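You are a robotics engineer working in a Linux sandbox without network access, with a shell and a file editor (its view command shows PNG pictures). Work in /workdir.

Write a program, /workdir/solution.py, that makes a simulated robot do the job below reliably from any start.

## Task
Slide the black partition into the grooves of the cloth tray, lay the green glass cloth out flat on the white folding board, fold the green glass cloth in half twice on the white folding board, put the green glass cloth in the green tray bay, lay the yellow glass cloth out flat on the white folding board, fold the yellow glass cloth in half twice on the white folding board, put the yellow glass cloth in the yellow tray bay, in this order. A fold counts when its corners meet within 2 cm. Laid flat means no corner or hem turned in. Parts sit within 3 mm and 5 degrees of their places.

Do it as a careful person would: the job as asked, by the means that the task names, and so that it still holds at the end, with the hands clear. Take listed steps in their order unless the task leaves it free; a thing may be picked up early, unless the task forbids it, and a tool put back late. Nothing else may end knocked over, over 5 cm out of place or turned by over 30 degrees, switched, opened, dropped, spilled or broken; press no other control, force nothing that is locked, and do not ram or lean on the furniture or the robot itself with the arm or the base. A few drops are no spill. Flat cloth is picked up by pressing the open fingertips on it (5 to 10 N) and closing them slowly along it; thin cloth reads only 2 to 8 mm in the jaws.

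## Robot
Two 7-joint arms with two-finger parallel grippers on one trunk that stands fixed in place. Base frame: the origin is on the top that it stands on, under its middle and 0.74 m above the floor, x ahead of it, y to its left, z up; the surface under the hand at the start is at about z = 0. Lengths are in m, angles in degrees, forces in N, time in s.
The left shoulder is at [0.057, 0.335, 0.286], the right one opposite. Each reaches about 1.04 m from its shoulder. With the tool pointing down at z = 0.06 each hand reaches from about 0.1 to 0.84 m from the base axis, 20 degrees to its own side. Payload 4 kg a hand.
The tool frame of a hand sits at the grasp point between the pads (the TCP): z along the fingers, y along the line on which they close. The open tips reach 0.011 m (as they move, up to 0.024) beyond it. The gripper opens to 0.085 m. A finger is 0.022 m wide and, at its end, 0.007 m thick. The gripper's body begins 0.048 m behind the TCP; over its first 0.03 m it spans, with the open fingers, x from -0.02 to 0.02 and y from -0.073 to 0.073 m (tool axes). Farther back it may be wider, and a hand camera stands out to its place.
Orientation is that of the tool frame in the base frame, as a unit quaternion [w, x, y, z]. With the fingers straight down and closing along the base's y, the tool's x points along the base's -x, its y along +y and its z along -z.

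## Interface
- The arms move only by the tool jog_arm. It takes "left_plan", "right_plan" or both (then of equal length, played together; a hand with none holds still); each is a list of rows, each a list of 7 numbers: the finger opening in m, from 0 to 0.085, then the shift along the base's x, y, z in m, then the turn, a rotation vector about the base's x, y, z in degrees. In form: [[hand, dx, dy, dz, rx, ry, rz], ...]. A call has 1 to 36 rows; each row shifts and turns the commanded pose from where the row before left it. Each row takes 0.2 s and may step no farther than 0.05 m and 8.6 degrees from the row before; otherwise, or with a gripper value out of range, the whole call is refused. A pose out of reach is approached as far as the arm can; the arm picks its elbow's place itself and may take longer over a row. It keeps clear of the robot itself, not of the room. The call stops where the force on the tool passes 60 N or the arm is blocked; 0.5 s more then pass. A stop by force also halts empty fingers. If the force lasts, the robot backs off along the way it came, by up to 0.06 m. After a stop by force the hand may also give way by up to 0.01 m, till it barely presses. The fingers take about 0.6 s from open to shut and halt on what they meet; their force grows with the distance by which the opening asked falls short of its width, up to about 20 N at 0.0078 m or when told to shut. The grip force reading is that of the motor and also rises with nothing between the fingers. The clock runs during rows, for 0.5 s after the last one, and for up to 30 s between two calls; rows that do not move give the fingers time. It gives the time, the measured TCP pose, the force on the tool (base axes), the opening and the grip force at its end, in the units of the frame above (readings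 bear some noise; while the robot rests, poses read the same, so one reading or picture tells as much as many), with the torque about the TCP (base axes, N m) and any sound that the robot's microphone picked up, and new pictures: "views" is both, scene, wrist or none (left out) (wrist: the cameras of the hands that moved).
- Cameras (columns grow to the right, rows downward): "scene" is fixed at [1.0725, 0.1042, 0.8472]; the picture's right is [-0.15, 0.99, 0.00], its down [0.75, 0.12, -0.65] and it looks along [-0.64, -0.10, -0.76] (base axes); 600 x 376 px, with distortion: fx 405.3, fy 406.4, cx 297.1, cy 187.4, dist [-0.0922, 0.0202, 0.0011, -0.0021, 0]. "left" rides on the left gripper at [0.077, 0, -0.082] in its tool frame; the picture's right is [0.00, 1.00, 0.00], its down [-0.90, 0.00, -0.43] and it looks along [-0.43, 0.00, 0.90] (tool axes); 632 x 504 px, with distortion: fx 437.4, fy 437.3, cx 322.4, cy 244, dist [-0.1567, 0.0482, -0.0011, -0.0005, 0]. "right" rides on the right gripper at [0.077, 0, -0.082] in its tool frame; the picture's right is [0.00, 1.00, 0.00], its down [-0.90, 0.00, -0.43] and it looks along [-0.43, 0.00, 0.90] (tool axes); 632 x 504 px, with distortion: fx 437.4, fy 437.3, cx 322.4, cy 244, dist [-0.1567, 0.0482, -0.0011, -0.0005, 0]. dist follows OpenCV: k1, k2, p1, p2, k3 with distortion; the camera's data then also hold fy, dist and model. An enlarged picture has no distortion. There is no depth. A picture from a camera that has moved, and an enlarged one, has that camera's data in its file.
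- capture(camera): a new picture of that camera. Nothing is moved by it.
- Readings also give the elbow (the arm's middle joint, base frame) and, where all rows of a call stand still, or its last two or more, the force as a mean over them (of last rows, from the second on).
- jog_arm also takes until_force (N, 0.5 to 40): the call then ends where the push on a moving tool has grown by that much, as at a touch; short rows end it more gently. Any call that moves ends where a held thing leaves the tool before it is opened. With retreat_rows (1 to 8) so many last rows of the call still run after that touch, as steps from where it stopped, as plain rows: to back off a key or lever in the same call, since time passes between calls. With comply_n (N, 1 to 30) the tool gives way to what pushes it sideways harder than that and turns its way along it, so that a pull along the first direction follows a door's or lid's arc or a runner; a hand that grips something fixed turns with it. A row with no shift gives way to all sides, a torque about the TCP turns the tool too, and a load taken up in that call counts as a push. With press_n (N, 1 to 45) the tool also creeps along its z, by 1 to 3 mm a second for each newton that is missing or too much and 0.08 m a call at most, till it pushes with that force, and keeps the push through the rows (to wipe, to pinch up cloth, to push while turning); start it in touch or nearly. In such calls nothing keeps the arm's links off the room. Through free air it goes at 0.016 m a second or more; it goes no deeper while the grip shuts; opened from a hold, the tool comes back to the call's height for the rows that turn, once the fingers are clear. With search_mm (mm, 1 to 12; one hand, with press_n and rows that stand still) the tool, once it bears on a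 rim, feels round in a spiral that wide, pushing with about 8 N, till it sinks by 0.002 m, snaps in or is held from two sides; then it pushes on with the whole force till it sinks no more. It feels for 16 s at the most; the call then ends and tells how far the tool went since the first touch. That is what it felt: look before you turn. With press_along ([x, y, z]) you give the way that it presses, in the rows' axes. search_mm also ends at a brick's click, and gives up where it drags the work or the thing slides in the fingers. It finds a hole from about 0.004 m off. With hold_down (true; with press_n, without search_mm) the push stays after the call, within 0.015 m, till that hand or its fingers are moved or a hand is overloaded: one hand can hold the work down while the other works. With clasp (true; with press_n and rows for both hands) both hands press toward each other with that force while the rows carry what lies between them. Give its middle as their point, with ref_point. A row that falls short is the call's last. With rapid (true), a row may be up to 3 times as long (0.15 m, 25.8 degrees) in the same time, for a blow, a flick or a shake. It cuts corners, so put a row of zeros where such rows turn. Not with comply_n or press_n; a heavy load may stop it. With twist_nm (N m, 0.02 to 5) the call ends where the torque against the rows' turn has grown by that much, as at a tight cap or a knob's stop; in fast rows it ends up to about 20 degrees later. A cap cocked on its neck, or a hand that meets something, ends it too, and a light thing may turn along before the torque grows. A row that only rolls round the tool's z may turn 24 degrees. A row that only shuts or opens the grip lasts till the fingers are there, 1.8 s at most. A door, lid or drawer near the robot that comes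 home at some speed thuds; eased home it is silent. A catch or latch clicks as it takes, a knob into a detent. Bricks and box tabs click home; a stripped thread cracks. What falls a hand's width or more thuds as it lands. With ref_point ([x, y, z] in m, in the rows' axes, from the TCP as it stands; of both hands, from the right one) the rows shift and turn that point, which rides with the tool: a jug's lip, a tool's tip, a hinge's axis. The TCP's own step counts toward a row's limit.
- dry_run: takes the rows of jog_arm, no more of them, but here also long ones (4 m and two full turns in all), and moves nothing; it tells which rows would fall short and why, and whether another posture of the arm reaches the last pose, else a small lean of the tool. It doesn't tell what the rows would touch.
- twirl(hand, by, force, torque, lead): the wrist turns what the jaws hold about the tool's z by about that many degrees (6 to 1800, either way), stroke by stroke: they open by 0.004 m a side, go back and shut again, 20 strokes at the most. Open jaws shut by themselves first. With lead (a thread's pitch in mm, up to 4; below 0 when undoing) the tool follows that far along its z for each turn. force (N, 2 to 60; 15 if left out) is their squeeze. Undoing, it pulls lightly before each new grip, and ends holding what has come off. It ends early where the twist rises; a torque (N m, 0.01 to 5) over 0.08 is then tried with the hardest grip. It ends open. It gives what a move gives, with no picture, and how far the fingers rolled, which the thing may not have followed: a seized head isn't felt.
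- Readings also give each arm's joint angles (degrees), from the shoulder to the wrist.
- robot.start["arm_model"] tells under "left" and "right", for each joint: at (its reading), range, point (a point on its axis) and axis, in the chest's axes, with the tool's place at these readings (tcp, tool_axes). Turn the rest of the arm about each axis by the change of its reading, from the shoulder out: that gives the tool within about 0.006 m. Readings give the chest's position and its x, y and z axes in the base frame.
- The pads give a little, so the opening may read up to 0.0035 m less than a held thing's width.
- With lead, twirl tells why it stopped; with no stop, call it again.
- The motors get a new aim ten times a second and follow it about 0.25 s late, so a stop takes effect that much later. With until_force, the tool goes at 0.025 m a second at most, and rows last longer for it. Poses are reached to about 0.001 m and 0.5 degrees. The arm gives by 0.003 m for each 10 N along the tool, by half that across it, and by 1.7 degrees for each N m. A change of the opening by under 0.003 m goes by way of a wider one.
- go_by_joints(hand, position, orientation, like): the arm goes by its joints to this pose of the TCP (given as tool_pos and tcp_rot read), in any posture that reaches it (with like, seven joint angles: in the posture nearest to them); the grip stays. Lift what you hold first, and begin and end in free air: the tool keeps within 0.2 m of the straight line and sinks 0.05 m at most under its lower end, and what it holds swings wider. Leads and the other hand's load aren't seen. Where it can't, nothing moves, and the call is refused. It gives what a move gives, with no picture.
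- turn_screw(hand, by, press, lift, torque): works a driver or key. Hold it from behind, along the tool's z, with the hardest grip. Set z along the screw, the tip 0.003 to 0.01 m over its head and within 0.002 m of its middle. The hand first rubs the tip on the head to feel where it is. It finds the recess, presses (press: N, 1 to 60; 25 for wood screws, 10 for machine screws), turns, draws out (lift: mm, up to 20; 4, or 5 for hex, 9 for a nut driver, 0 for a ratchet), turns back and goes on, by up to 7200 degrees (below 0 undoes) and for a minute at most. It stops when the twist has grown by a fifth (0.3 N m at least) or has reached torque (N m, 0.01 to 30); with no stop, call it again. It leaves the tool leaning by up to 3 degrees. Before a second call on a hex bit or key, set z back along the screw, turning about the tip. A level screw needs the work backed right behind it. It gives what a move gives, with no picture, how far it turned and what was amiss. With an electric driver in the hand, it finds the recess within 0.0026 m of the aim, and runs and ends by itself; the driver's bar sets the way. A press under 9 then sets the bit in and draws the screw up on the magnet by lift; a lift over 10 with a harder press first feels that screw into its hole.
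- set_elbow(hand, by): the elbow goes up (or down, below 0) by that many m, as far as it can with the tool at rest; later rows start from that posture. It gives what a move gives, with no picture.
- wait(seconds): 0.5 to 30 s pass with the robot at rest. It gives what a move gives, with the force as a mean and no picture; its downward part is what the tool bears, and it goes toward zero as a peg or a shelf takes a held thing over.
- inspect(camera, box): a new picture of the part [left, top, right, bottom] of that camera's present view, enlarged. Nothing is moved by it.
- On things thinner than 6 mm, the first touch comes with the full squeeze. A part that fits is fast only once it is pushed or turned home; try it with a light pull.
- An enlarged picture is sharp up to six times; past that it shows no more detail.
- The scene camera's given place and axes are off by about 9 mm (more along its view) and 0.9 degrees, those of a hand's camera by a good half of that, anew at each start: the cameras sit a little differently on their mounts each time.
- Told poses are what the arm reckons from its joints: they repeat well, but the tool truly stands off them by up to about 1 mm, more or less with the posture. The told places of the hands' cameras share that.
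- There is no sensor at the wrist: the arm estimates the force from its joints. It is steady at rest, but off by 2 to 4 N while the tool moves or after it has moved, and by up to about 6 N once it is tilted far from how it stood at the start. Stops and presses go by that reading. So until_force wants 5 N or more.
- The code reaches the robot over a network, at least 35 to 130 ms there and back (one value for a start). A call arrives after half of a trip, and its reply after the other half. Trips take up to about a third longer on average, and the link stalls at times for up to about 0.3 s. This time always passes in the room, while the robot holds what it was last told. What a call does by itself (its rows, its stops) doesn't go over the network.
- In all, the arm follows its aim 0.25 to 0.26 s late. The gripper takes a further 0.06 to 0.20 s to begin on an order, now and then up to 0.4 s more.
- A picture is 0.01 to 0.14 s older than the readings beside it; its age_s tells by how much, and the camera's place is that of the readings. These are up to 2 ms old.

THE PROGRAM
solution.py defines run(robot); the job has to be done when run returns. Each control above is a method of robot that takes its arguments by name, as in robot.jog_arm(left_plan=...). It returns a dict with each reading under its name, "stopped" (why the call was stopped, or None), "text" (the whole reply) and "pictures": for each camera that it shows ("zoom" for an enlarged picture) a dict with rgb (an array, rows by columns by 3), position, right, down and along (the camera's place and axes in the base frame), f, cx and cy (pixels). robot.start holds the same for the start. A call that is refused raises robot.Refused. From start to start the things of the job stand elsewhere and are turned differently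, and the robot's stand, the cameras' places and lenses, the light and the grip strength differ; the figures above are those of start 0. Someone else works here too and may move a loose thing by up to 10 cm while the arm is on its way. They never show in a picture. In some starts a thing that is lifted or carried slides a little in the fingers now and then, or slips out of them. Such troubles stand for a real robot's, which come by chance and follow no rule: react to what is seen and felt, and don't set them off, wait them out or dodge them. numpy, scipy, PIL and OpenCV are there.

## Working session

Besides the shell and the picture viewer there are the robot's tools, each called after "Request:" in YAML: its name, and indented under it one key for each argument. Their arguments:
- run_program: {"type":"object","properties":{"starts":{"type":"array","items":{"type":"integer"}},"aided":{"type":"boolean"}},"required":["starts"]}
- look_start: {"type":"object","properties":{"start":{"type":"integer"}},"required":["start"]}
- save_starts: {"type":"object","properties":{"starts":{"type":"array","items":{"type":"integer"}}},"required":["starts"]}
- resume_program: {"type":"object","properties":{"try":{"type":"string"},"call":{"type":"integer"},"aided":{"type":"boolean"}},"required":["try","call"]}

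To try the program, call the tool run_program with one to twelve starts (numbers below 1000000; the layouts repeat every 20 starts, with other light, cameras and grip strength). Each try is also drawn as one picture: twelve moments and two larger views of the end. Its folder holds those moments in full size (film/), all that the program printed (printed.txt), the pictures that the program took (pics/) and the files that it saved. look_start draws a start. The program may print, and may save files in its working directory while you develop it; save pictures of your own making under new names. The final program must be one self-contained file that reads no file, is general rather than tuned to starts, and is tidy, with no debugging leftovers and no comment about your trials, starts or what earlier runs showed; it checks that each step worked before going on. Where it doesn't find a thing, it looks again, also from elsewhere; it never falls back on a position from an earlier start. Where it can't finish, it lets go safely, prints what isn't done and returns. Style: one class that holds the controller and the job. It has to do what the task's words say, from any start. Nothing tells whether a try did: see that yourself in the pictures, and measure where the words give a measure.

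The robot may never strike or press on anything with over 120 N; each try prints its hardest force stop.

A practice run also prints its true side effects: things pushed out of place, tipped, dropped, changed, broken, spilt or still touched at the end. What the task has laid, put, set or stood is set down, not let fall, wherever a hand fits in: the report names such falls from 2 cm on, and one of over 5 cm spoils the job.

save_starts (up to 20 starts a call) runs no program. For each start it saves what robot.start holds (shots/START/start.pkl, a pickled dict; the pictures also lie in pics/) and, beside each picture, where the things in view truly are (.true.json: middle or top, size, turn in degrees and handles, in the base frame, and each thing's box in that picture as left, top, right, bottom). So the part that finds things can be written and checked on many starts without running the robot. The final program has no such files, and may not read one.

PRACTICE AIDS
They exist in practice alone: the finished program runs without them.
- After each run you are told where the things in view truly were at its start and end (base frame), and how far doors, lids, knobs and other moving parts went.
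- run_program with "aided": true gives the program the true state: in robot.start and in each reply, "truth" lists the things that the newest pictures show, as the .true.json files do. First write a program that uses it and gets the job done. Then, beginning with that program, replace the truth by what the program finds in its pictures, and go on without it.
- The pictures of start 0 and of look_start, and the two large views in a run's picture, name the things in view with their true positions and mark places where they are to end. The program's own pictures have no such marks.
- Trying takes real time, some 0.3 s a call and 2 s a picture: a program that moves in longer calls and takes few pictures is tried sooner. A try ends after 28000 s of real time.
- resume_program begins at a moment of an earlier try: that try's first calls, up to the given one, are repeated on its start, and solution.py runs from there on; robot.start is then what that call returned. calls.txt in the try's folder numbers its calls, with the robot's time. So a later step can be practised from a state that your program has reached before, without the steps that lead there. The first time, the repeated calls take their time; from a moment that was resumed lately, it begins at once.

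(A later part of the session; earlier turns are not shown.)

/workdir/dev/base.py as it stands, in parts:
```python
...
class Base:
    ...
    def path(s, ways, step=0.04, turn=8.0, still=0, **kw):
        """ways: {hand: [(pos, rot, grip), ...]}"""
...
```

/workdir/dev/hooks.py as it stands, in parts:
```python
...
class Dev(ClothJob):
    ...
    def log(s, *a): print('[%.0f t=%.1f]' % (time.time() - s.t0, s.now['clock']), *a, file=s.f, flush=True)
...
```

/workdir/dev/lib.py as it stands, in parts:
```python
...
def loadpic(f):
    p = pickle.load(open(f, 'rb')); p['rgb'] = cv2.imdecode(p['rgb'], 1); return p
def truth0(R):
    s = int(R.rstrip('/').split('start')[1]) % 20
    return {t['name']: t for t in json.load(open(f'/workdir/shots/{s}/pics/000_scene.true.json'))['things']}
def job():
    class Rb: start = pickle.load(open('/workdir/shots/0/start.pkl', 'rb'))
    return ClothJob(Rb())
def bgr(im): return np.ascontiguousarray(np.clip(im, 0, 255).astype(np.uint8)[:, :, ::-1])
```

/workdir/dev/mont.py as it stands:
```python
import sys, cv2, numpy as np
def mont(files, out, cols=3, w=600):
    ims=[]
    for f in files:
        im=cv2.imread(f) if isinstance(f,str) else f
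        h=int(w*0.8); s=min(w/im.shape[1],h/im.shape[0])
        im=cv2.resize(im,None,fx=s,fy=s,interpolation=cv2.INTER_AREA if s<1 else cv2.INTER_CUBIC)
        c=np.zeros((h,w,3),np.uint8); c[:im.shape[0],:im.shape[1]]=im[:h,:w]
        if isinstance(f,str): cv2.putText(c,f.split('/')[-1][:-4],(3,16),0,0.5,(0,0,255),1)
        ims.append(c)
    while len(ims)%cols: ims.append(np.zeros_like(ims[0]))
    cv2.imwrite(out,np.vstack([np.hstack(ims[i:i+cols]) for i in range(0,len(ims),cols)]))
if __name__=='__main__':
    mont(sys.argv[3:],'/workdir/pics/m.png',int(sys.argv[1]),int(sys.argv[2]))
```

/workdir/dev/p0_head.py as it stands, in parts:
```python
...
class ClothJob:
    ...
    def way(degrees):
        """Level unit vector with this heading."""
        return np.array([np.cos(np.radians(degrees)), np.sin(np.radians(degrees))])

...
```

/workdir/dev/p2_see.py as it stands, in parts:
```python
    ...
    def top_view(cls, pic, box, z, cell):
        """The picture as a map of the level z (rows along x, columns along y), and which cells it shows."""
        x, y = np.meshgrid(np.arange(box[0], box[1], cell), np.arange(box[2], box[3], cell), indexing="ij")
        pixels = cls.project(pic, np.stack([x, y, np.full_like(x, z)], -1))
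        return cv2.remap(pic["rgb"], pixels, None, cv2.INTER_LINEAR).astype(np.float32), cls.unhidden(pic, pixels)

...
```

```bash
cd /workdir; for i in 0 5 8 9 11; do echo "== $i"; head -40 runs/033_start$i/printed.txt | cut -c1-90; done; ls runs/033_start3 | head -20; cat dev/tags.py dev/lib.py
```

```text
== 0
[t=0] variant 0 0.036 {1, -1} 0.2 True -0.22 0.012
[t=78] slid False
[t=86] state 0.34/0.36
[t=114] tail right 0.281 [0.105 0.06 ] 0.95
[t=149] tail left 0.33 [0.039 0.153] 0.21
[t=182] tail right 0.33 [0.141 0.099] 0.94
[t=251] state 0.95/0.96 [278 216 272 271] [ 1 11  1 15] 10
[t=267] MISS 0.044 [('right', 0.0)]
[t=272] state 0.94/0.94 [269 212 272 259] [ 1  8  1 16] 20
[t=300] tail left 0.284 [0.039 0.03 ] 0.67
[t=334] tail right 0.272 [0.048 0.039] 0.31
[t=366] tail left 0.251 [0.045 0.117] 0.57
[t=394] state 0.22/0.24
[t=422] tail left 0.305 [0.033 0.036] 0.66
[t=486] state 0.47/0.5
[t=511] tail right 0.294 [0.018 0.027] 0.55
[t=578] state 0.90/0.92 [258 280 300 243] [ 5  3 13 33] 75
[t=614] state 0.98/1.0 [262 275 278 266] [ 3  2 14  5] 26
[t=629] state 0.98/1.0 [264 278 272 268] [ 4  2 13  3] 24
[t=644] state 0.98/0.99 [266 279 274 268] [ 3  5 14  3] 26
[t=659] state 0.99/1.0 [267 279 278 271] [ 2  4 14  3] 25
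[t=675] state 0.99/1.0 [268 277 277 269] [ 2  2 15  2] 23
[t=689] state 0.99/1.0 [269 279 274 271] [ 3  2 13  4] 24
[t=705] MISS 0.044 [('left', 0.0), ('right', 0.0027)]
[t=716] state 0.98/1.0 [262 278 262 256] [ 4  2 13  1] 13
[t=731] state 0.98/1.0 [266 278 262 257] [ 3  2 13  0] 11
[t=746] state 0.99/1.0 [265 279 272 266] [ 3  3 12  3] 20
[t=761] state 0.99/1.0 [268 278 270 266] [ 3  3 12  2] 17
[t=775] state 0.99/1.0 [268 280 273 267] [ 2  3 13  3] 19
[t=791] state 0.99/1.0 [267 278 271 267] [ 4  2 13  3] 17
[t=816] tail left 0.272 [0.102 0.135] 0.97
[t=851] tail right 0.312 [0.024 0.018] 0.39
[t=897] state 0.66/0.66
[t=909] MISS 0.044 [('right', 0.0)]
[t=920] state 0.66/0.66
[t=947] tail left 0.227 [0.039 0.039] 0.73
[t=980] tail right 0.279 [0.027 0.081] 0.16
[t=1015] tail left 0.212 [0.042 0.018] 0.06
[t=1045] tail right 0.223 [0.021 0.021] 0.25
[t=1055] state 0.41/0.44
== 5
[t=0] variant 5 0.028 {1, -1} 0.2 True -0.15 0.034
[t=77] slid True
[t=89] state 0.33/0.36
[t=99] MISS 0.036000000000000004 [('right', 0.0007)]
[t=111] state 0.25/0.27
[t=139] tail right 0.22 [0.021 0.015] 0.46
[t=171] state 0.20/0.22
[t=193] tail right 0.229 [0.093 0.045] 0.65
[t=226] tail left 0.179 [0.066 0.021] 0.12
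[t=258] tail right 0.266 [0.027 0.027] 0.29
[t=290] tail left 0.309 [0.099 0.141] 1.0
[t=328] state 0.45/0.49
[t=352] tail right 0.316 [0.03  0.102] 0.28
[t=388] state 0.35/0.38
[t=413] tail right 0.179 [0.027 0.039] 0.47
[t=450] state 0.26/0.28
[t=479] tail right 0.283 [0.051 0.051] 0.01
[t=490] low agreement 0.47
[t=490] MISS 0.044 [('left', 0.0446)]
[t=495] state 0.34/0.36
[t=517] tail right 0.071 [0.012 0.039] 0.43
[t=552] tail left 0.166 [0.042 0.015] 0.25
[t=582] tail right 0.176 [0.018 0.075] 0.1
[t=616] tail left 0.346 [0.042 0.09 ] 0.47
[t=657] MISS 0.044 [('right', 0.0)]
[t=672] state 0.65/0.66
[t=698] tail right 0.279 [0.042 0.024] 0.1
[t=731] tail left 0.311 [0.096 0.03 ] 0.1
[t=769] tail right 0.327 [0.075 0.084] 0.72
[t=814] MISS 0.044 [('left', 0.0)]
[t=826] state 0.70/0.7
[t=848] tail left 0.183 [0.039 0.054] 0.56
[t=884] tail right 0.208 [0.105 0.015] 0.48
[t=918] tail left 0.333 [0.021 0.051] 0.05
[t=929] low agreement 0.52
[t=952] tail right 0.326 [0.069 0.021] 0.59
[t=988] state 0.48/0.5
[t=1004] MISS 0.044 [('left', 0.0), ('right', 0.0023)]
[t=1019] state 0.51/0.54
[t=1044] tail left 0.23 [0.081 0.063] 0.33
== 8
[t=0] variant 8 0.036 set() 0.2 True -0.15 0.012
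[t=74] slid True
[t=81] state 0.34/0.36
[t=91] MISS 0.044 [('right', 0.0007)]
[t=102] state 0.26/0.28
[t=129] tail right 0.279 [0.051 0.033] 0.55
[t=141] low agreement 0.51
[t=148] MISS 0.044 [('left', 0.0)]
[t=152] state 0.48/0.52
[t=172] tail right 0.246 [0.036 0.018] 0.54
[t=204] tail left 0.243 [0.03  0.072] 0.14
[t=238] tail right 0.24 [0.102 0.021] 0.48
[t=271] tail left 0.259 [0.09  0.051] 0.0
[t=283] state 0.68/0.69
[t=294] MISS 0.044 [('right', 0.0)]
[t=301] state 0.68/0.69
[t=329] tail left 0.25 [0.054 0.06 ] 0.33
[t=350] MISS 0.044 [('right', 0.0005)]
[t=356] state 0.42/0.43
[t=380] tail right 0.297 [0.075 0.06 ] 0.54
[t=421] state 0.64/0.67
[t=435] MISS 0.044 [('right', 0.0)]
[t=452] state 0.64/0.67
[t=474] tail right 0.274 [0.039 0.03 ] 0.67
[t=509] tail left 0.254 [0.081 0.102] 0.93
[t=542] tail right 0.275 [0.036 0.015] 0.42
[t=575] tail left 0.284 [0.045 0.036] 0.43
[t=587] state 0.50/0.52
[t=614] tail left 0.204 [0.039 0.051] 0.67
[t=644] tail right 0.23 [0.075 0.036] 0.74
[t=677] tail left 0.261 [0.081 0.027] 0.44
[t=709] tail right 0.289 [0.057 0.048] 0.04
[t=719] state 0.67/0.68
[t=741] tail right 0.227 [0.051 0.018] 0.02
[t=774] tail left 0.234 [0.114 0.051] 0.67
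[t=802] tail right 0.285 [0.03  0.102] 0.06
[t=834] tail left 0.282 [0.147 0.135] 0.81
[t=846] state 0.54/0.56
[t=872] tail left 0.281 [0.12  0.132] 0.64
[t=905] tail right 0.295 [0.054 0.03 ] 0.06
== 9
[t=0] variant 9 0.028 set() 0.2 True -0.22 0.034
[t=79] slid False
[t=86] state 0.34/0.36
[t=101] MISS 0.036000000000000004 [('right', 0.0006)]
[t=112] state 0.35/0.37
[t=140] tail right 0.334 [0.117 0.09 ] 1.0
[t=206] state 0.95/0.96 [276 272 223 270] [2 9 0 3] 39
[t=233] tail left 0.322 [0.045 0.132] 0.57
[t=297] state 0.20/0.25
[t=321] tail left 0.26 [0.039 0.132] 0.81
[t=350] tail right 0.278 [0.108 0.054] 0.68
[t=385] tail left 0.222 [0.024 0.024] 0.6
[t=415] tail right 0.19 [0.033 0.027] 0.41
[t=426] state 0.32/0.34
[t=449] tail right 0.178 [0.036 0.042] 0.65
[t=479] tail left 0.232 [0.03  0.108] 0.58
[t=512] tail right 0.168 [0.027 0.021] 0.47
[t=549] tail left 0.155 [0.039 0.03 ] 0.19
[t=561] state 0.21/0.24
[t=590] tail left 0.124 [0.03  0.051] 0.45
[t=620] tail right 0.249 [0.249 0.051] 0.86
[t=655] tail left 0.216 [0.099 0.057] 0.95
[t=690] tail right 0.231 [0.021 0.045] 0.58
[t=700] state 0.33/0.34
[t=722] tail right 0.19 [0.015 0.048] 0.03
[t=757] tail left 0.227 [0.021 0.069] 0.04
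[t=791] tail right 0.283 [0.027 0.036] 0.54
[t=827] tail left 0.223 [0.177 0.042] 0.83
[t=839] state 0.52/0.55
[t=859] tail right 0.271 [0.039 0.018] 0.32
[t=895] tail left 0.28 [0.093 0.054] 0.02
[t=929] tail right 0.242 [0.042 0.075] 0.39
[t=962] tail left 0.172 [0.018 0.018] 0.4
[t=974] state 0.49/0.5
[t=1002] tail left 0.208 [0.051 0.015] 0.05
[t=1024] MISS 0.044 [('right', 0.0006)]
[t=1030] state 0.57/0.58
[t=1057] tail left 0.257 [0.024 0.075] 0.04
[t=1092] tail right 0.239 [0.033 0.051] 0.46
[t=1121] tail left 0.195 [0.054 0.024] 0.02
== 11
[t=0] variant 11 0.028 set() 0.14 True -0.15 0.034
[t=79] slid False
[t=86] state 0.28/0.3
[t=113] tail right 0.321 [0.096 0.024] 0.6
[t=183] state 0.46/0.51
[t=211] tail left 0.148 [0.024 0.06 ] 0.37
[t=245] tail right 0.108 [0.012 0.012] 0.4
[t=274] tail left 0.177 [0.069 0.012] 0.25
[t=306] tail right 0.306 [0.03 0.03] 0.69
[t=311] low agreement 0.54
[t=367] state 0.46/0.53
[t=376] MISS 0.044 [('left', 0.0008)]
[t=381] state 0.47/0.52
[t=409] tail left 0.137 [0.012 0.015] 0.41
[t=443] tail right 0.27 [0.177 0.045] 0.76
[t=459] MISS 0.044 [('left', 0.0)]
[t=464] state 0.35/0.39
[t=483] tail right 0.184 [0.036 0.03 ] 0.35
[t=516] tail left 0.247 [0.024 0.018] 0.45
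[t=548] tail right 0.286 [0.075 0.132] 0.56
[t=584] MISS 0.044 [('left', 0.0)]
[t=597] state 0.74/0.77
[t=620] tail left 0.24 [0.06  0.051] 0.83
[t=652] tail right 0.266 [0.045 0.015] 0.42
[t=663] low agreement 0.62
[t=682] tail left 0.283 [0.036 0.033] 0.11
[t=716] tail right 0.234 [0.021 0.036] 0.58
[t=727] state 0.36/0.47
[t=750] tail right 0.21 [0.021 0.054] 0.35
[t=780] tail left 0.19 [0.018 0.048] 0.32
[t=812] tail right 0.252 [0.015 0.03 ] 0.42
[t=823] low agreement 0.62
[t=841] tail left 0.278 [0.021 0.042] 0.04
[t=853] state 0.46/0.49
[t=876] tail left 0.242 [0.087 0.147] 0.88
[t=909] tail right 0.252 [0.06  0.039] 0.07
[t=942] tail left 0.304 [0.087 0.132] 0.63
[t=977] MISS 0.044 [('right', 0.0)]
[t=989] state 0.58/0.61
[t=1012] tail right 0.299 [0.111 0.027] 0.64
calls.txt
film
film.png
log.txt
p001.pkl
p002.pkl
p003.pkl
p004.pkl
p005.pkl
p006.pkl
p007.pkl
p008.pkl
p009.pkl
p010.pkl
p011.pkl
p012.pkl
p013.pkl
p014.pkl
p015.pkl
p016.pkl
"""usage: tags.py cols width tags(comma) runs...   top views for 'look', raw pictures for the rest"""
from lib import *
J = job(); ims = []
cols, w, tags = int(sys.argv[1]), int(sys.argv[2]), sys.argv[3].split(',')
for R in sys.argv[4:]:
    R = '/workdir/runs/' + R
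    for l in open(R + '/log.txt'):
        if ' TAG ' not in l: continue
        name, n = l.split()[-2:]
        if name not in tags: continue
        p = loadpic(R + '/p%03d.pkl' % int(n))
        if name.startswith('look'):
            J.board, J.tray = p['board'], p['tray']
            c = p['position'] + p['along'] * 0; c = p['position'][:2] + J.way(p['poses'][p['camera']][3]) * p["position"][2] * 0.33
            box = (c[0] - 0.2, c[0] + 0.2, c[1] - 0.25, c[1] + 0.25); im = bgr(J.top_view(p, box, 0.005, 0.001)[0])
            px = lambda q: (int((q[1] - box[2]) * 1000), int((q[0] - box[0]) * 1000))
            for t in p['truth'] or []:
                for q in t.get('own_corners', []): cv2.circle(im, px(q), 4, (255, 0, 255), 1)
        else:
            im = bgr(p['rgb'])
            if p['camera'] == 'scene': im = np.ascontiguousarray(im[40:340, 120:495])
        cv2.putText(im, '%s:%s t%.0f' % (R.split('start')[1], n, p['clock']), (3, 22), 0, 0.7, (0, 0, 255), 2); ims.append(im)
mont(ims, '/workdir/pics/m.png', cols, w)
import pickle, glob, json, sys, os
import numpy as np, cv2
sys.path.insert(0, '/workdir/dev')
from mont import mont
np.set_printoptions(precision=4, suppress=True, linewidth=220)
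exec(''.join(open(f).read() for f in sorted(glob.glob('/workdir/dev/p[0-9]_*.py'))))
def loadpic(f):
    p = pickle.load(open(f, 'rb')); p['rgb'] = cv2.imdecode(p['rgb'], 1); return p
def truth0(R):
    s = int(R.rstrip('/').split('start')[1]) % 20
    return {t['name']: t for t in json.load(open(f'/workdir/shots/{s}/pics/000_scene.true.json'))['things']}
def job():
    class Rb: start = pickle.load(open('/workdir/shots/0/start.pkl', 'rb'))
    return ClothJob(Rb())
def bgr(im): return np.ascontiguousarray(np.clip(im, 0, 255).astype(np.uint8)[:, :, ::-1])
```

```bash
cd /workdir; for i in 3 4 10; do echo "== $i"; grep -n -A14 -B8 "hold \|short " runs/033_start$i/log.txt | cut -c1-230 | head -40; done; tail -12 runs/033_start10/log.txt | cut -c1-230
```

```text
== 3
42-[122 t=54.8]   jog 2 {} ('l', [0.319, 0.129, 0.092, 89.838, -0.162, 0.0], 'F', [0.5, 0.9, 2.7], 'o', 0.0505, 'j7', 32.3, 'el', [0.24, 0.28, 0.66])
43-[125 t=56.9]   jog 1 {'until_force': 8} ('l', [0.319, 0.129, 0.052, 90.405, 0.162, 0.001], 'F', [-0.5, 0.3, 1.0], 'o', 0.0505, 'j7', 27.3, 'el', [0.26, 0.25, 0.65])
44-[129 t=58.8]   jog 4 {} ('l', [0.319, 0.129, 0.052, 90.324, 0.405, 0.082], 'F', [1.3, 0.6, 1.9], 'o', 0.0027, 'j7', 27.2, 'el', [0.26, 0.25, 0.65])
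45-[133 t=60.4]   jog 5 {} ('l', [0.319, 0.129, 0.118, 90.405, 0.243, -0.08], 'F', [1.1, 0.6, -1.2], 'o', 0.0027, 'j7', 34.4, 'el', [0.21, 0.29, 0.68])
46-[136 t=62.4]   jog 7 {} ('l', [0.534, 0.135, 0.12, 90.324, -0.081, -0.081], 'F', [-1.1, -0.6, 0.9], 'o', 0.0027, 'j7', 52.2, 'el', [0.33, 0.3, 0.6])
47-[141 t=64.9]   jog 10 {'rapid': True} ('r', [0.38, 0.098, 0.233, -4.959, 27.889, -0.397], 'F', [0.2, 2.0, 1.2], 'o', 0.0853, 'j7', 78.7, 'el', [0.2, -0.18, 0.65])
48-[144 t=64.9]   pic 20 right
49-[150 t=67.3]   jog 8 {'rapid': True} ('r', [0.359, -0.42, 0.26, -89.514, 0.081, 0.081], 'F', [0.6, 2.4, 0.2], 'o', 0.0853, 'j7', 108.0, 'el', [0.09, -0.34, 0.71])
50:[150 t=67.3] hold [-0.0003 -0.      0.4202] 0.7894736842105263
51-[156 t=69.8]   jog 9 {} ('l', [0.518, 0.434, 0.119, 90.324, 0.162, 0.163], 'F', [1.6, -1.3, 1.0], 'o', 0.0027, 'j7', 85.5, 'el', [0.27, 0.46, 0.62])
52-[158 t=71.0]   jog 3 {} ('l', [0.52, 0.434, 0.092, 90.324, 0.567, 0.083], 'F', [-0.2, 0.4, 0.0], 'o', 0.0027, 'j7', 84.4, 'el', [0.29, 0.46, 0.61])
53-[161 t=72.2] NOTE ["stopped in row 3 (left hand): the force on the tool changed by as much as was asked; the commanded pose now lies on the row's line, as far along as the tool got"]
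54-[161 t=72.2]   jog 8 {'until_force': 10} ('l', [0.52, 0.434, 0.089, 90.0, 0.486, 0.486], 'F', [-0.5, 1.2, -0.1], 'o', 0.0027, 'j7', 84.0, 'el', [0.29, 0.46, 0.61])
55:[161 t=72.2] short 0.03270328356812502 [-0.5  1.2 -0.1] [-0.29, -0.13, -0.06]
56-[164 t=73.4]   jog 3 {} ('l', [0.52, 0.434, 0.128, 90.0, 0.324, 0.0], 'F', [-0.1, 1.4, -0.4], 'o', 0.0027, 'j7', 86.3, 'el', [0.27, 0.46, 0.63])
57-[164 t=73.4] slid False
58-[166 t=74.7]   jog 2 {} ('l', [0.52, 0.434, 0.128, 90.0, 0.324, 0.0], 'F', [-0.2, 1.5, 0.8], 'o', 0.03, 'j7', 86.3, 'el', [0.27, 0.46, 0.63])
59-[168 t=75.9]   jog 3 {} ('l', [0.52, 0.434, 0.198, 90.0, 0.486, 0.162], 'F', [0.7, -0.5, -0.1], 'o', 0.03, 'j7', 89.1, 'el', [0.24, 0.44, 0.65])
60-[170 t=77.1]   jog 3 {'rapid': True} ('l', [0.36, 0.42, 0.259, 89.838, 0.486, 0.161], 'F', [1.0, -0.1, 1.8], 'o', 0.03, 'j7', 103.4, 'el', [0.08, 0.36, 0.71]) ('r', [0.36, -0.42, 0.26, -90.081, 0.0, 0.0], 'F', [0.6, 1.8, 0.1], 
61-[171 t=77.1]   pic 21 scene
62-[172 t=78.0]   jog 1 {'rapid': True} ('l', [0.361, 0.421, 0.261, 90.0, -0.486, -0.324], 'F', [0.1, -0.7, -0.4], 'o', 0.03, 'j7', 103.2, 'el', [0.08, 0.37, 0.7])
63-[174 t=80.2]   jog 8 {'rapid': True} ('r', [0.298, -0.132, 0.299, -4.815, -0.339, 0.129], 'F', [0.1, 1.9, 1.1], 'o', 0.0853, 'j7', 134.9, 'el', [0.08, -0.33, 0.71])
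64-[176 t=80.2]   pic 22 right
65-[176 t=80.2] TAG look 22
66-[176 t=80.2] state 0.29/0.3
67-[182 t=84.5]   jog 12 {'rapid': True} ('r', [0.284, -0.122, 0.081, -126.101, -0.204, -0.104], 'F', [-0.1, 1.4, -0.7], 'o', 0.0365, 'j7', 34.2, 'el', [0.15, -0.18, 0.67])
68-[185 t=84.5]   pic 23 right
69-[185 t=84.5] agreement right 0.97
== 4
40-[129 t=57.4]   jog 10 {'rapid': True} ('l', [0.349, 0.13, 0.12, 90.0, -0.081, 0.081], 'F', [2.1, -2.1, -1.0], 'o', 0.0505, 'j7', 39.5, 'el', [0.23, 0.29, 0.67])
41-[131 t=57.4]   pic 19 left
42-[133 t=58.6]   jog 2 {} ('l', [0.319, 0.13, 0.092, 90.0, -0.081, 0.243], 'F', [1.5, -2.2, -1.1], 'o', 0.0505, 'j7', 33.7, 'el', [0.23, 0.27, 0.67])
43-[136 t=60.7]   jog 1 {'until_force': 8} ('l', [0.32, 0.131, 0.053, 90.081, -0.162, -0.324], 'F', [0.6, -1.9, -0.8], 'o', 0.0505, 'j7', 30.5, 'el', [0.26, 0.25, 0.65])
44-[139 t=62.7]   jog 4 {} ('l', [0.32, 0.13, 0.053, 90.0, -0.162, -0.324], 'F', [2.0, -2.1, 0.3], 'o', 0.0028, 'j7', 30.5, 'el', [0.26, 0.25, 0.65])
45-[142 t=64.3]   jog 5 {} ('l', [0.319, 0.131, 0.118, 90.0, 0.0, -0.324], 'F', [0.7, -0.8, -1.9], 'o', 0.004, 'j7', 36.8, 'el', [0.21, 0.29, 0.68])
46-[144 t=65.5] NOTE ['stopped in row 3 (left hand): the held thing left the tool; the commanded pose is now the measured one']
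47-[144 t=65.5]   jog 7 {} ('l', [0.368, 0.131, 0.118, 90.0, 0.0, -0.324], 'F', [1.5, -2.2, -0.1], 'o', 0.0, 'j7', 41.3, 'el', [0.24, 0.29, 0.67])
48:[148 t=67.5] NOTE ['right hand out of reach, approached as far as the arm can: row 7 (row 7: the arm would meet the other arm; short by 0.009 m and 2.0 degrees)']
49-[148 t=67.5]   jog 10 {'rapid': True} ('r', [0.381, 0.018, 0.243, -18.25, 24.28, 0.428], 'F', [3.8, -18.5, 9.6], 'o', 0.0843, 'j7', 76.9, 'el', [0.16, -0.24, 0.68])
50-[151 t=67.5]   pic 20 right
51-[155 t=69.6]   jog 7 {'rapid': True} ('r', [0.357, -0.414, 0.255, -89.028, -0.41, 0.564], 'F', [0.1, 2.3, -0.2], 'o', 0.0853, 'j7', 108.7, 'el', [0.09, -0.34, 0.71])
52:[155 t=69.6] hold [  0.0029   0.0074 -29.5075] 0.046511627906976744
53-[161 t=73.1]   jog 10 {} ('l', [0.52, 0.414, 0.12, 90.0, 0.0, -0.324], 'F', [1.2, -2.3, -0.9], 'o', 0.0, 'j7', 85.4, 'el', [0.28, 0.44, 0.63])
54-[163 t=75.1]   jog 3 {} ('l', [0.519, 0.416, 0.093, 90.0, -0.405, -0.243], 'F', [0.5, -2.2, -0.1], 'o', 0.0, 'j7', 84.7, 'el', [0.29, 0.45, 0.62])
55-[167 t=77.3]   jog 8 {'until_force': 10} ('l', [0.519, 0.415, 0.054, 90.0, -0.405, -0.243], 'F', [2.9, -3.1, -1.6], 'o', 0.0, 'j7', 83.0, 'el', [0.32, 0.45, 0.6])
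56:[167 t=77.3] short -0.0035010584638505773 [ 2.9 -3.1 -1.6] [0.49, 0.68, -0.07]
57-[170 t=79.0]   jog 5 {} ('l', [0.519, 0.415, 0.128, 90.0, -0.324, -0.324], 'F', [0.5, -3.0, 0.3], 'o', 0.0, 'j7', 85.8, 'el', [0.27, 0.44, 0.63])
58-[170 t=79.0] slid False
59-[172 t=80.4]   jog 2 {} ('l', [0.519, 0.415, 0.128, 90.0, -0.405, -0.243], 'F', [0.6, -3.4, -0.8], 'o', 0.0301, 'j7', 85.9, 'el', [0.27, 0.44, 0.63])
60-[175 t=81.6]   jog 3 {} ('l', [0.519, 0.416, 0.198, 90.0, -0.324, -0.324], 'F', [2.0, -1.0, -1.5], 'o', 0.0301, 'j7', 88.4, 'el', [0.24, 0.43, 0.65])
61-[176 t=82.8]   jog 3 {'rapid': True} ('l', [0.36, 0.42, 0.26, 90.405, 0.486, -0.16], 'F', [1.7, -2.2, -1.1], 'o', 0.0301, 'j7', 103.9, 'el', [0.08, 0.36, 0.71]) ('r', [0.361, -0.42, 0.26, -90.162, -0.324, 0.163], 'F', [-1.3, 0.
62-[177 t=82.8]   pic 21 scene
63-[178 t=83.8]   jog 1 {'rapid': True} ('l', [0.36, 0.42, 0.26, 89.838, -0.324, -0.162], 'F', [-2.2, -0.9, -0.7], 'o', 0.0301, 'j7', 103.7, 'el', [0.08, 0.36, 0.7])
64-[181 t=86.0]   jog 8 {'rapid': True} ('r', [0.529, -0.227, 0.297, -4.7, -0.224, 0.124], 'F', [-1.2, 0.4, -0.2], 'o', 0.0853, 'j7', 160.0, 'el', [0.23, -0.32, 0.67])
65-[182 t=86.0]   pic 22 right
66-[182 t=86.0] TAG look 22
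67-[183 t=86.0] state 0.34/0.35
68-[188 t=89.3]   jog 10 {'rapid': True} ('r', [0.654, -0.196, 0.08, -103.969, 0.051, -0.251], 'F', [0.6, 1.0, 0.2], 'o', 0.044, 'j7', 76.6, 'el', [0.37, -0.2, 0.53])
69-[190 t=89.3]   pic 23 right
70-[190 t=89.3] agreement right 0.97
--
177-[705 t=239.6]   jog 2 {} ('r', [0.63, 0.009, 0.048, -142.296, 0.22, -0.288], 'F', [-0.2, 2.2, -1.9], 'o', 0.0009, 'j7', 6.2, 'el', [0.38, -0.15, 0.48])
178-[705 t=239.6] pinch False 0.044 [('right', 0.0009)]
179-[705 t=239.6] MISS 0.044 [('right', 0.0009)]
180-[710 t=242.9]   jog 10 {'rapid': True} ('r', [0.36, -0.42, 0.259, -89.919, -0.081, -0.081], 'F', [0.4, 1.2, 0.1], 'o', 0.0009, 'j7', 105.2, 'el', [0.08, -0.35, 0.7])
181-[712 t=244.1]   jog 3 {'rapid': True} ('l', [0.42, 0.095, 0.418, 4.929, 0.11, 0.119], 'F', [0.9, -3.2, -1.1], 'o', 0.0853, 'j7', 141.3, 'el', [0.16, 0.27, 0.69])
182-[713 t=244.1]   pic 36 left
183-[713 t=244.1] TAG look 36
184-[714 t=244.1] state 0.93/0.95 [253 262 241 211] [1 6 1 0] 6
== 10
[96 t=44.7]   jog 4 {'rapid': True} ('l', [0.329, 0.162, 0.178, 180.344, -0.229, -0.115], 'F', [-0.4, -0.1, 0.3], 'o', 0.0852, 'j7', -21.6, 'el', [0.11, 0.25, 0.7])
[97 t=44.7]   pic 17 left
[99 t=46.1]   jog 4 {'rapid': True} ('l', [0.285, 0.1, 0.178, 179.885, 0.0, 0.115], 'F', [-0.8, 0.1, -0.2], 'o', 0.0852, 'j7', -36.4, 'el', [0.1, 0.24, 0.7])
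[100 t=46.1]   pic 18 left
[105 t=49.0]   jog 10 {'rapid': True} ('l', [0.299, 0.129, 0.12, 89.676, -0.081, -0.081], 'F', [-1.0, -0.2, -0.4], 'o', 0.0504, 'j7', 29.7, 'el', [0.21, 0.3, 0.68])
[107 t=49.0]   pic 19 left
[108 t=50.0]   jog 2 {} ('l', [0.269, 0.129, 0.092, 90.324, -0.081, -0.081], 'F', [-0.7, 0.4, 0.0], 'o', 0.0504, 'j7', 21.5, 'el', [0.22, 0.28, 0.67])
[111 t=52.1]   jog 1 {'until_force': 8} ('l', [0.269, 0.129, 0.053, 89.919, 0.081, 0.081], 'F', [-0.7, -0.1, 0.5], 'o', 0.0504, 'j7', 15.0, 'el', [0.24, 0.24, 0.65])
[113 t=53.9]   jog 4 {} ('l', [0.269, 0.129, 0.053, 89.919, 0.0, 0.0], 'F', [0.7, 0.7, 0.6], 'o', 0.0027, 'j7', 15.0, 'el', [0.24, 0.24, 0.65])
[116 t=55.4]   jog 5 {} ('l', [0.269, 0.13, 0.118, 89.919, 0.081, 0.081], 'F', [-0.4, -0.3, 1.7], 'o', 0.0, 'j7', 25.7, 'el', [0.19, 0.3, 0.68])
[120 t=56.7]   jog 2 {} ('l', [0.269, 0.13, 0.118, 89.919, 0.081, 0.081], 'F', [-0.3, 0.0, 1.6], 'o', 0.0501, 'j7', 25.7, 'el', [0.2, 0.3, 0.68])
[123 t=58.7]   jog 7 {} ('l', [0.484, 0.135, 0.12, 89.838, -0.081, -0.081], 'F', [-0.6, -0.1, -1.5], 'o', 0.0501, 'j7', 45.9, 'el', [0.31, 0.31, 0.62])
```

```bash
cd /workdir/dev; cat > tags2.py <<'E'
"""usage: tags2.py cols width tags t0 t1 runs...   top views for 'look' with true corners (size = height), raw pictures for the rest"""
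from lib import *
J = job(); ims = []
cols, w, tags, t0, t1 = int(sys.argv[1]), int(sys.argv[2]), sys.argv[3].split(','), float(sys.argv[4]), float(sys.argv[5])
for R in sys.argv[6:]:
    R = '/workdir/runs/' + R
    for l in open(R + '/log.txt'):
        if ' TAG ' not in l: continue
        name, n = l.split()[-2:]
        t = float(l.split('t=')[1].split(']')[0])
        if name not in tags or not t0 <= t <= t1: continue
        p = loadpic(R + '/p%03d.pkl' % int(n))
        if name.startswith('look'):
            J.board, J.tray = p['board'], p['tray']
            c = p['position'][:2] + J.way(p['poses'][p['camera']][3]) * p["position"][2] * 0.33
            box = (c[0] - 0.2, c[0] + 0.2, c[1] - 0.25, c[1] + 0.25); im = bgr(J.top_view(p, box, 0.005, 0.001)[0])
            px = lambda q: (int((q[1] - box[2]) * 1000), int((q[0] - box[0]) * 1000))
            for t in p['truth'] or []:
                for k, q in enumerate(t.get('own_corners', [])):
                    cv2.circle(im, px(q), 5, (255, 0, 255), 2); cv2.putText(im, str(k), (px(q)[0] + 6, px(q)[1]), 0, 0.6, (255, 0, 255), 2)
        else:
            im = bgr(p['rgb'])
            if p['camera'] == 'scene': im = np.ascontiguousarray(im[40:340, 120:495])
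        cv2.putText(im, '%s:%s t%.0f' % (R.split('start')[1], n, p['clock']), (3, 22), 0, 0.7, (0, 0, 255), 2); ims.append(im)
mont(ims, '/workdir/pics/m.png', cols, w)
E
python3 tags2.py 5 380 look 0 520 033_start8
python3 - <<'E'
import sys; sys.path.insert(0,'/workdir/dev')
from lib import *
for i in range(12):
    R='/workdir/runs/033_start%d'%i
    p=loadpic(R+'/p019.pkl'); T=truth0(R)
    t=[v for k,v in T.items() if 'cloth tray' in k][0]; b=[v for k,v in T.items() if 'board' in k][0]
    print(i, np.round((p['tray'][:2]-np.array(t.get('middle',t.get('top'))[:2]))*1000,1), round(p['tray'][2],2), np.round((p['board'][:2]-np.array(b.get('top'))[:2])*1000,1), round(p['board'][2],2))
E
cd /workdir; for i in 0 9 11; do echo "== $i"; grep -A3 -B4 "] short " runs/033_start$i/log.txt | cut -c1-200;  done
```

```text
== 0
[166 t=72.8]   jog 8 {} ('l', [0.52, 0.412, 0.117, 90.324, 0.081, -0.081], 'F', [1.2, -1.5, 0.3], 'o', 0.0027, 'j7', 81.5, 'el', [0.28, 0.45, 0.62])
[170 t=74.1]   jog 3 {} ('l', [0.521, 0.413, 0.091, 89.838, 0.081, 0.081], 'F', [1.0, -0.8, -0.9], 'o', 0.0027, 'j7', 80.6, 'el', [0.29, 0.46, 0.61])
[177 t=76.6] NOTE ["stopped in row 8 (left hand): the force on the tool changed by as much as was asked; the commanded pose now lies on the row's line, as far along as the tool got"]
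[177 t=76.6]   jog 8 {'until_force': 10} ('l', [0.52, 0.413, 0.057, 89.919, 0.081, 0.243], 'F', [1.5, -1.4, 1.7], 'o', 0.0027, 'j7', 78.8, 'el', [0.31, 0.46, 0.6])
[177 t=76.6] short 0.0023314156148668483 [ 1.5 -1.4  1.7] [0.28, 0.33, -0.02]
[180 t=78.3]   jog 5 {} ('l', [0.521, 0.412, 0.126, 89.838, -0.162, 0.0], 'F', [0.2, -0.8, -2.2], 'o', 0.0027, 'j7', 82.3, 'el', [0.27, 0.45, 0.63])
[180 t=78.3] slid False
[183 t=79.5]   jog 2 {} ('l', [0.52, 0.413, 0.126, 89.838, -0.162, 0.0], 'F', [0.6, -0.7, -1.7], 'o', 0.03, 'j7', 82.3, 'el', [0.27, 0.45, 0.63])
== 9
[171 t=73.4]   jog 9 {} ('l', [0.468, 0.415, 0.115, 90.081, 0.0, 0.0], 'F', [-0.4, -0.3, -1.4], 'o', 0.0029, 'j7', 76.6, 'el', [0.24, 0.47, 0.64])
[174 t=74.6]   jog 3 {} ('l', [0.469, 0.414, 0.09, 90.081, -0.243, -0.081], 'F', [-1.0, -1.1, 0.8], 'o', 0.0029, 'j7', 75.0, 'el', [0.26, 0.48, 0.63])
[178 t=77.1] NOTE ["stopped in row 8 (left hand): the force on the tool changed by as much as was asked; the commanded pose now lies on the row's line, as far along as the tool got"]
[178 t=77.1]   jog 8 {'until_force': 10} ('l', [0.469, 0.415, 0.056, 90.162, -0.0, 0.162], 'F', [-0.4, -1.5, 0.2], 'o', 0.0029, 'j7', 72.1, 'el', [0.28, 0.48, 0.61])
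[178 t=77.1] short 0.002902859254590273 [-0.4 -1.5  0.2] [0.09, -0.06, 0.1]
[181 t=78.8]   jog 5 {} ('l', [0.469, 0.415, 0.124, 90.162, 0.081, 0.243], 'F', [-0.5, -1.0, -2.0], 'o', 0.0029, 'j7', 77.3, 'el', [0.24, 0.47, 0.64])
[181 t=78.8] slid False
[183 t=80.0]   jog 2 {} ('l', [0.469, 0.415, 0.124, 90.162, 0.081, 0.243], 'F', [-0.5, -0.8, -0.3], 'o', 0.0301, 'j7', 77.3, 'el', [0.24, 0.47, 0.64])
== 11
[160 t=71.2] hold [ 0.001   0.011  30.5745] 0.09859154929577464
[165 t=73.7]   jog 9 {} ('l', [0.52, 0.465, 0.118, 89.838, -0.162, 0.0], 'F', [0.4, 1.0, -0.4], 'o', 0.0, 'j7', 92.1, 'el', [0.27, 0.46, 0.62])
[168 t=74.9]   jog 3 {} ('l', [0.52, 0.463, 0.092, 89.838, -0.242, 0.892], 'F', [0.4, -1.1, -0.4], 'o', 0.0, 'j7', 90.0, 'el', [0.29, 0.46, 0.61])
[171 t=77.0]   jog 8 {'until_force': 10} ('l', [0.519, 0.464, 0.054, 90.162, -0.244, 0.405], 'F', [1.5, -1.8, -1.4], 'o', 0.0, 'j7', 88.8, 'el', [0.31, 0.47, 0.6])
[171 t=77.0] short -0.0027996355893092975 [ 1.5 -1.8 -1.4] [0.34, 0.29, 0.19]
[174 t=78.7]   jog 5 {} ('l', [0.52, 0.464, 0.128, 90.324, -0.243, 0.08], 'F', [-1.2, -1.5, -2.6], 'o', 0.0, 'j7', 91.8, 'el', [0.27, 0.46, 0.63])
[174 t=78.7] slid False
[176 t=80.1]   jog 2 {} ('l', [0.52, 0.464, 0.128, 90.324, -0.243, 0.08], 'F', [-0.6, -1.3, -2.5], 'o', 0.03, 'j7', 91.8, 'el', [0.27, 0.46, 0.63])Traceback (most recent call last):
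  File "<stdin>", line 7, in <module>
TypeError: 'NoneType' object is not subscriptable
```

View /workdir/pics/m.png

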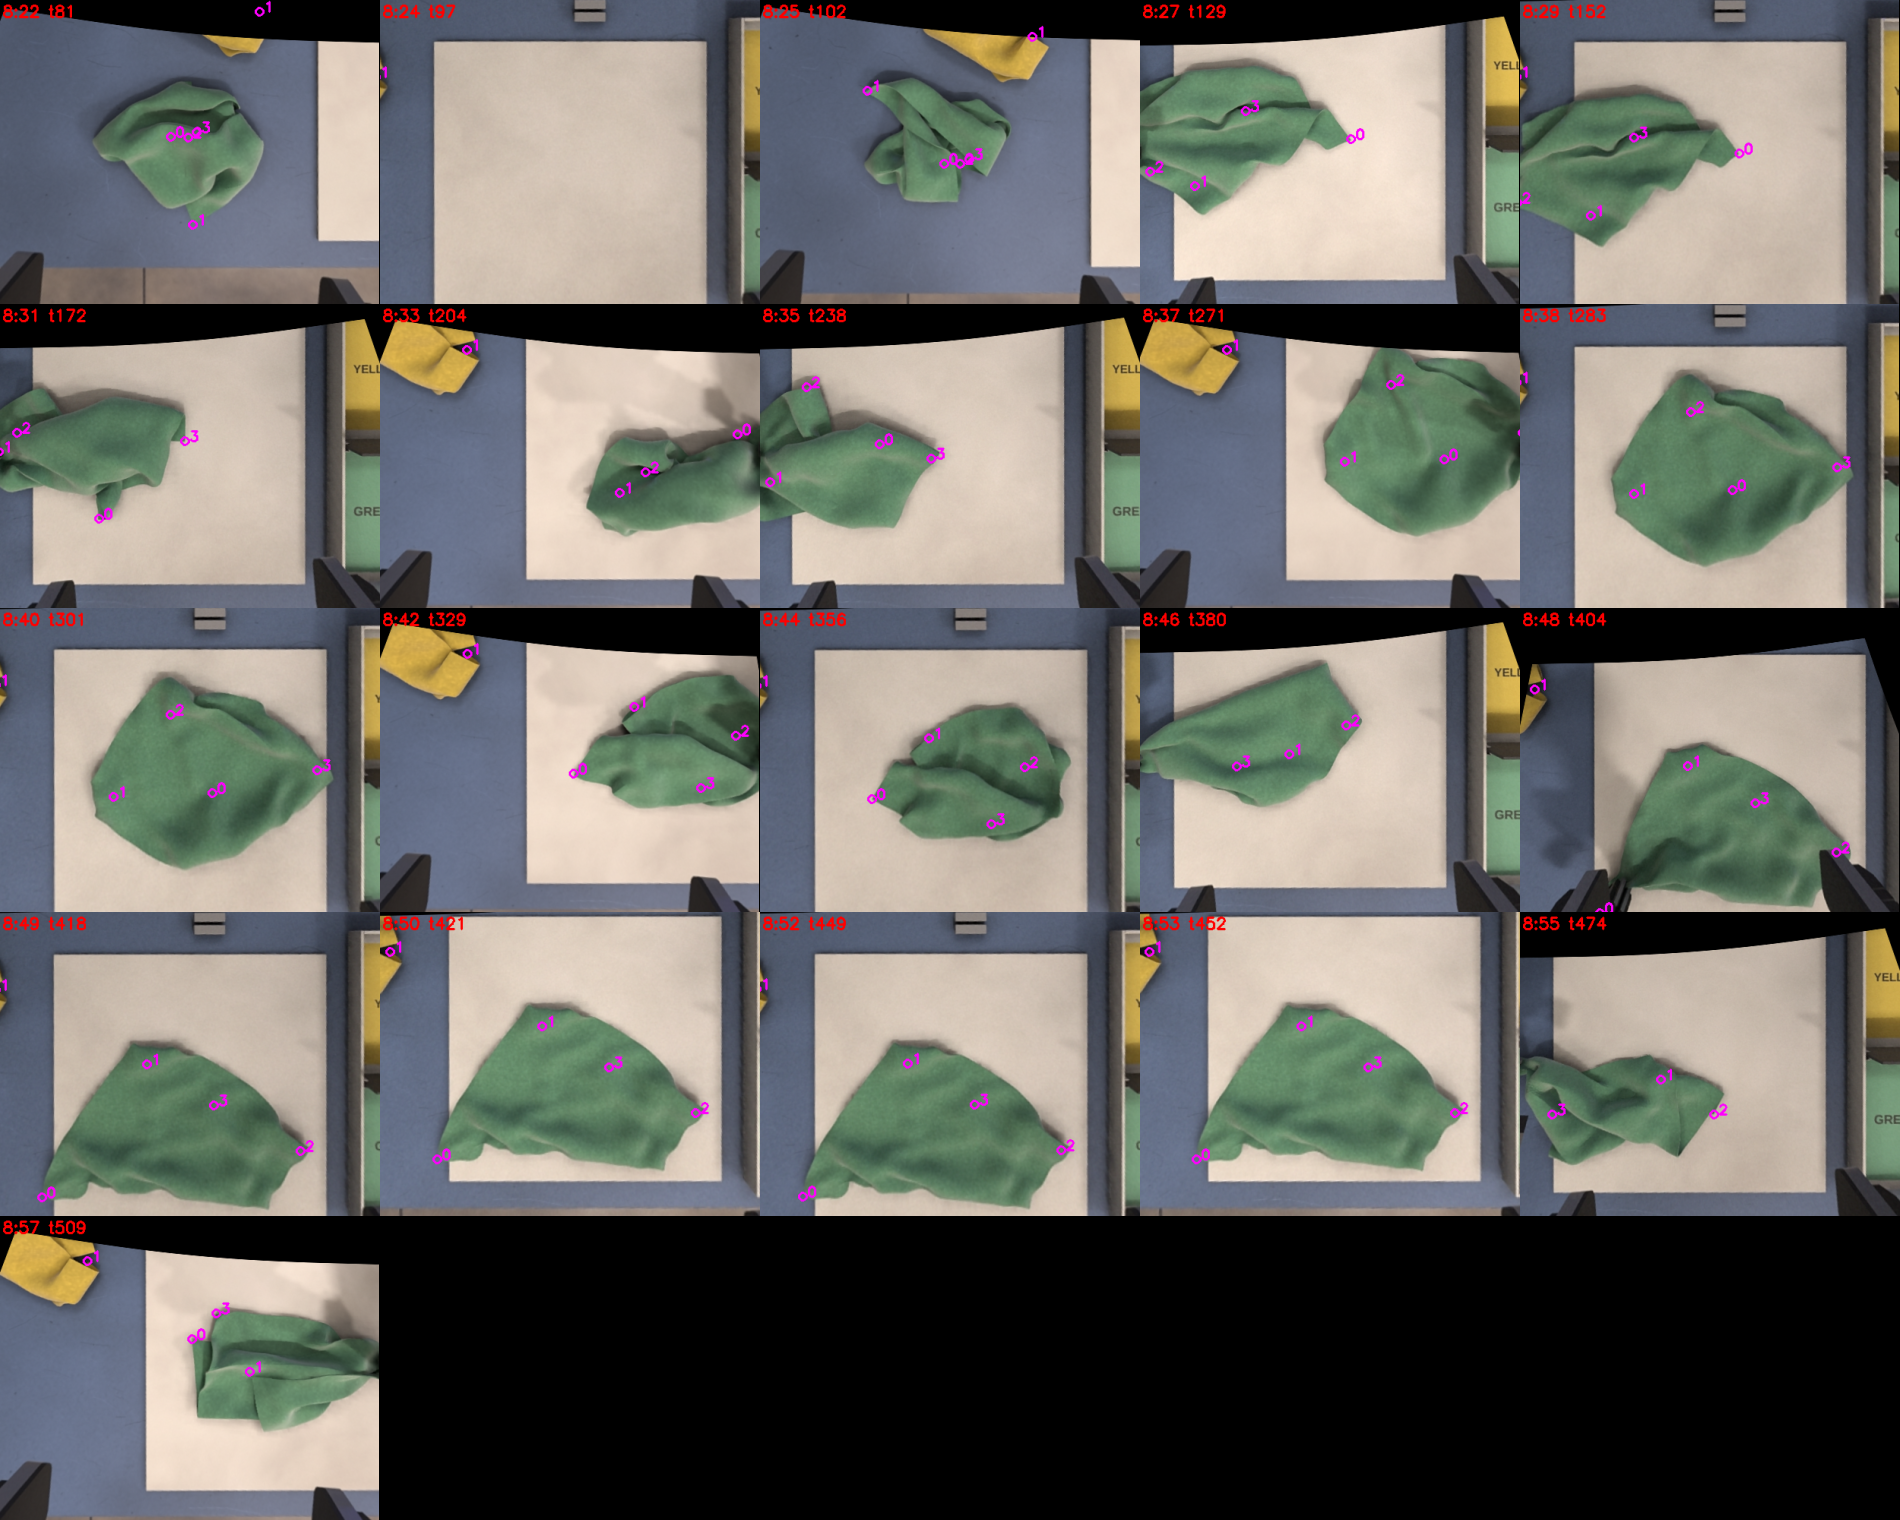

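```bash
cd /workdir/dev; cat > pick.py <<'E'
"""usage: pick.py cols width run:t,t,... ; top view of the 'look' nearest to each time"""
from lib import *
J = job(); ims = []
cols, w = int(sys.argv[1]), int(sys.argv[2])
for a in sys.argv[3:]:
    R, ts = a.split(':'); R = '/workdir/runs/' + R
    tags = [(float(l.split('t=')[1].split(']')[0]), int(l.split()[-1])) for l in open(R + '/log.txt') if ' TAG look' in l]
    for t in map(float, ts.split(',')):
        n = min(tags, key=lambda x: abs(x[0] - t))[1]
        p = loadpic(R + '/p%03d.pkl' % n); J.board, J.tray = p['board'], p['tray']
        c = p['position'][:2] + J.way(p['poses'][p['camera']][3]) * p["position"][2] * 0.36
        box = (c[0] - 0.2, c[0] + 0.2, c[1] - 0.22, c[1] + 0.22); im = bgr(J.top_view(p, box, 0.005, 0.0008)[0])
        px = lambda q: (int((q[1] - box[2]) * 1250), int((q[0] - box[0]) * 1250))
        for t in p['truth'] or []:
            for k, q in enumerate(t.get('own_corners', [])):
                cv2.circle(im, px(q), 4, (255, 0, 255), 1); cv2.putText(im, '%d z%d' % (k, q[2] * 1000), (px(q)[0] + 6, px(q)[1]), 0, 0.5, (255, 0, 255), 1)
        cv2.putText(im, '%s:%s t%.0f' % (R.split('start')[1], n, p['clock']), (3, 22), 0, 0.7, (0, 0, 255), 2); ims.append(im)
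mont(ims, '/workdir/pics/m.png', cols, w)
E
python3 pick.py 4 480 033_start0:251,614,791 033_start2:258,346 033_start3:172,286 033_start4:174,200,402 033_start9:206 033_start1:216,324 033_start7:177 033_start11:183 033_start6:259
python3 - <<'E'
import sys,re; sys.path.insert(0,'/workdir/dev')
from lib import *
for i in range(12):
    R='/workdir/runs/033_start%d'%i
    f=sorted(glob.glob(R+'/p0*.pkl'))
    p=loadpic(f[min(len(f)-1,19)]); T=truth0(R)
    t=[v for k,v in T.items() if 'cloth tray' in k][0]; b=[v for k,v in T.items() if 'board' in k][0]
    if p['tray'] is not None: print(i, np.round((p['tray'][:2]-np.array(t.get('middle',t.get('top'))[:2]))*1000,1), round(p['tray'][2],2), np.round((p['board'][:2]-np.array(b.get('top'))[:2])*1000,1), round(p['board'][2],2))
E
```

```text
Traceback (most recent call last):
  File "<stdin>", line 8, in <module>
TypeError: 'NoneType' object is not subscriptable
```

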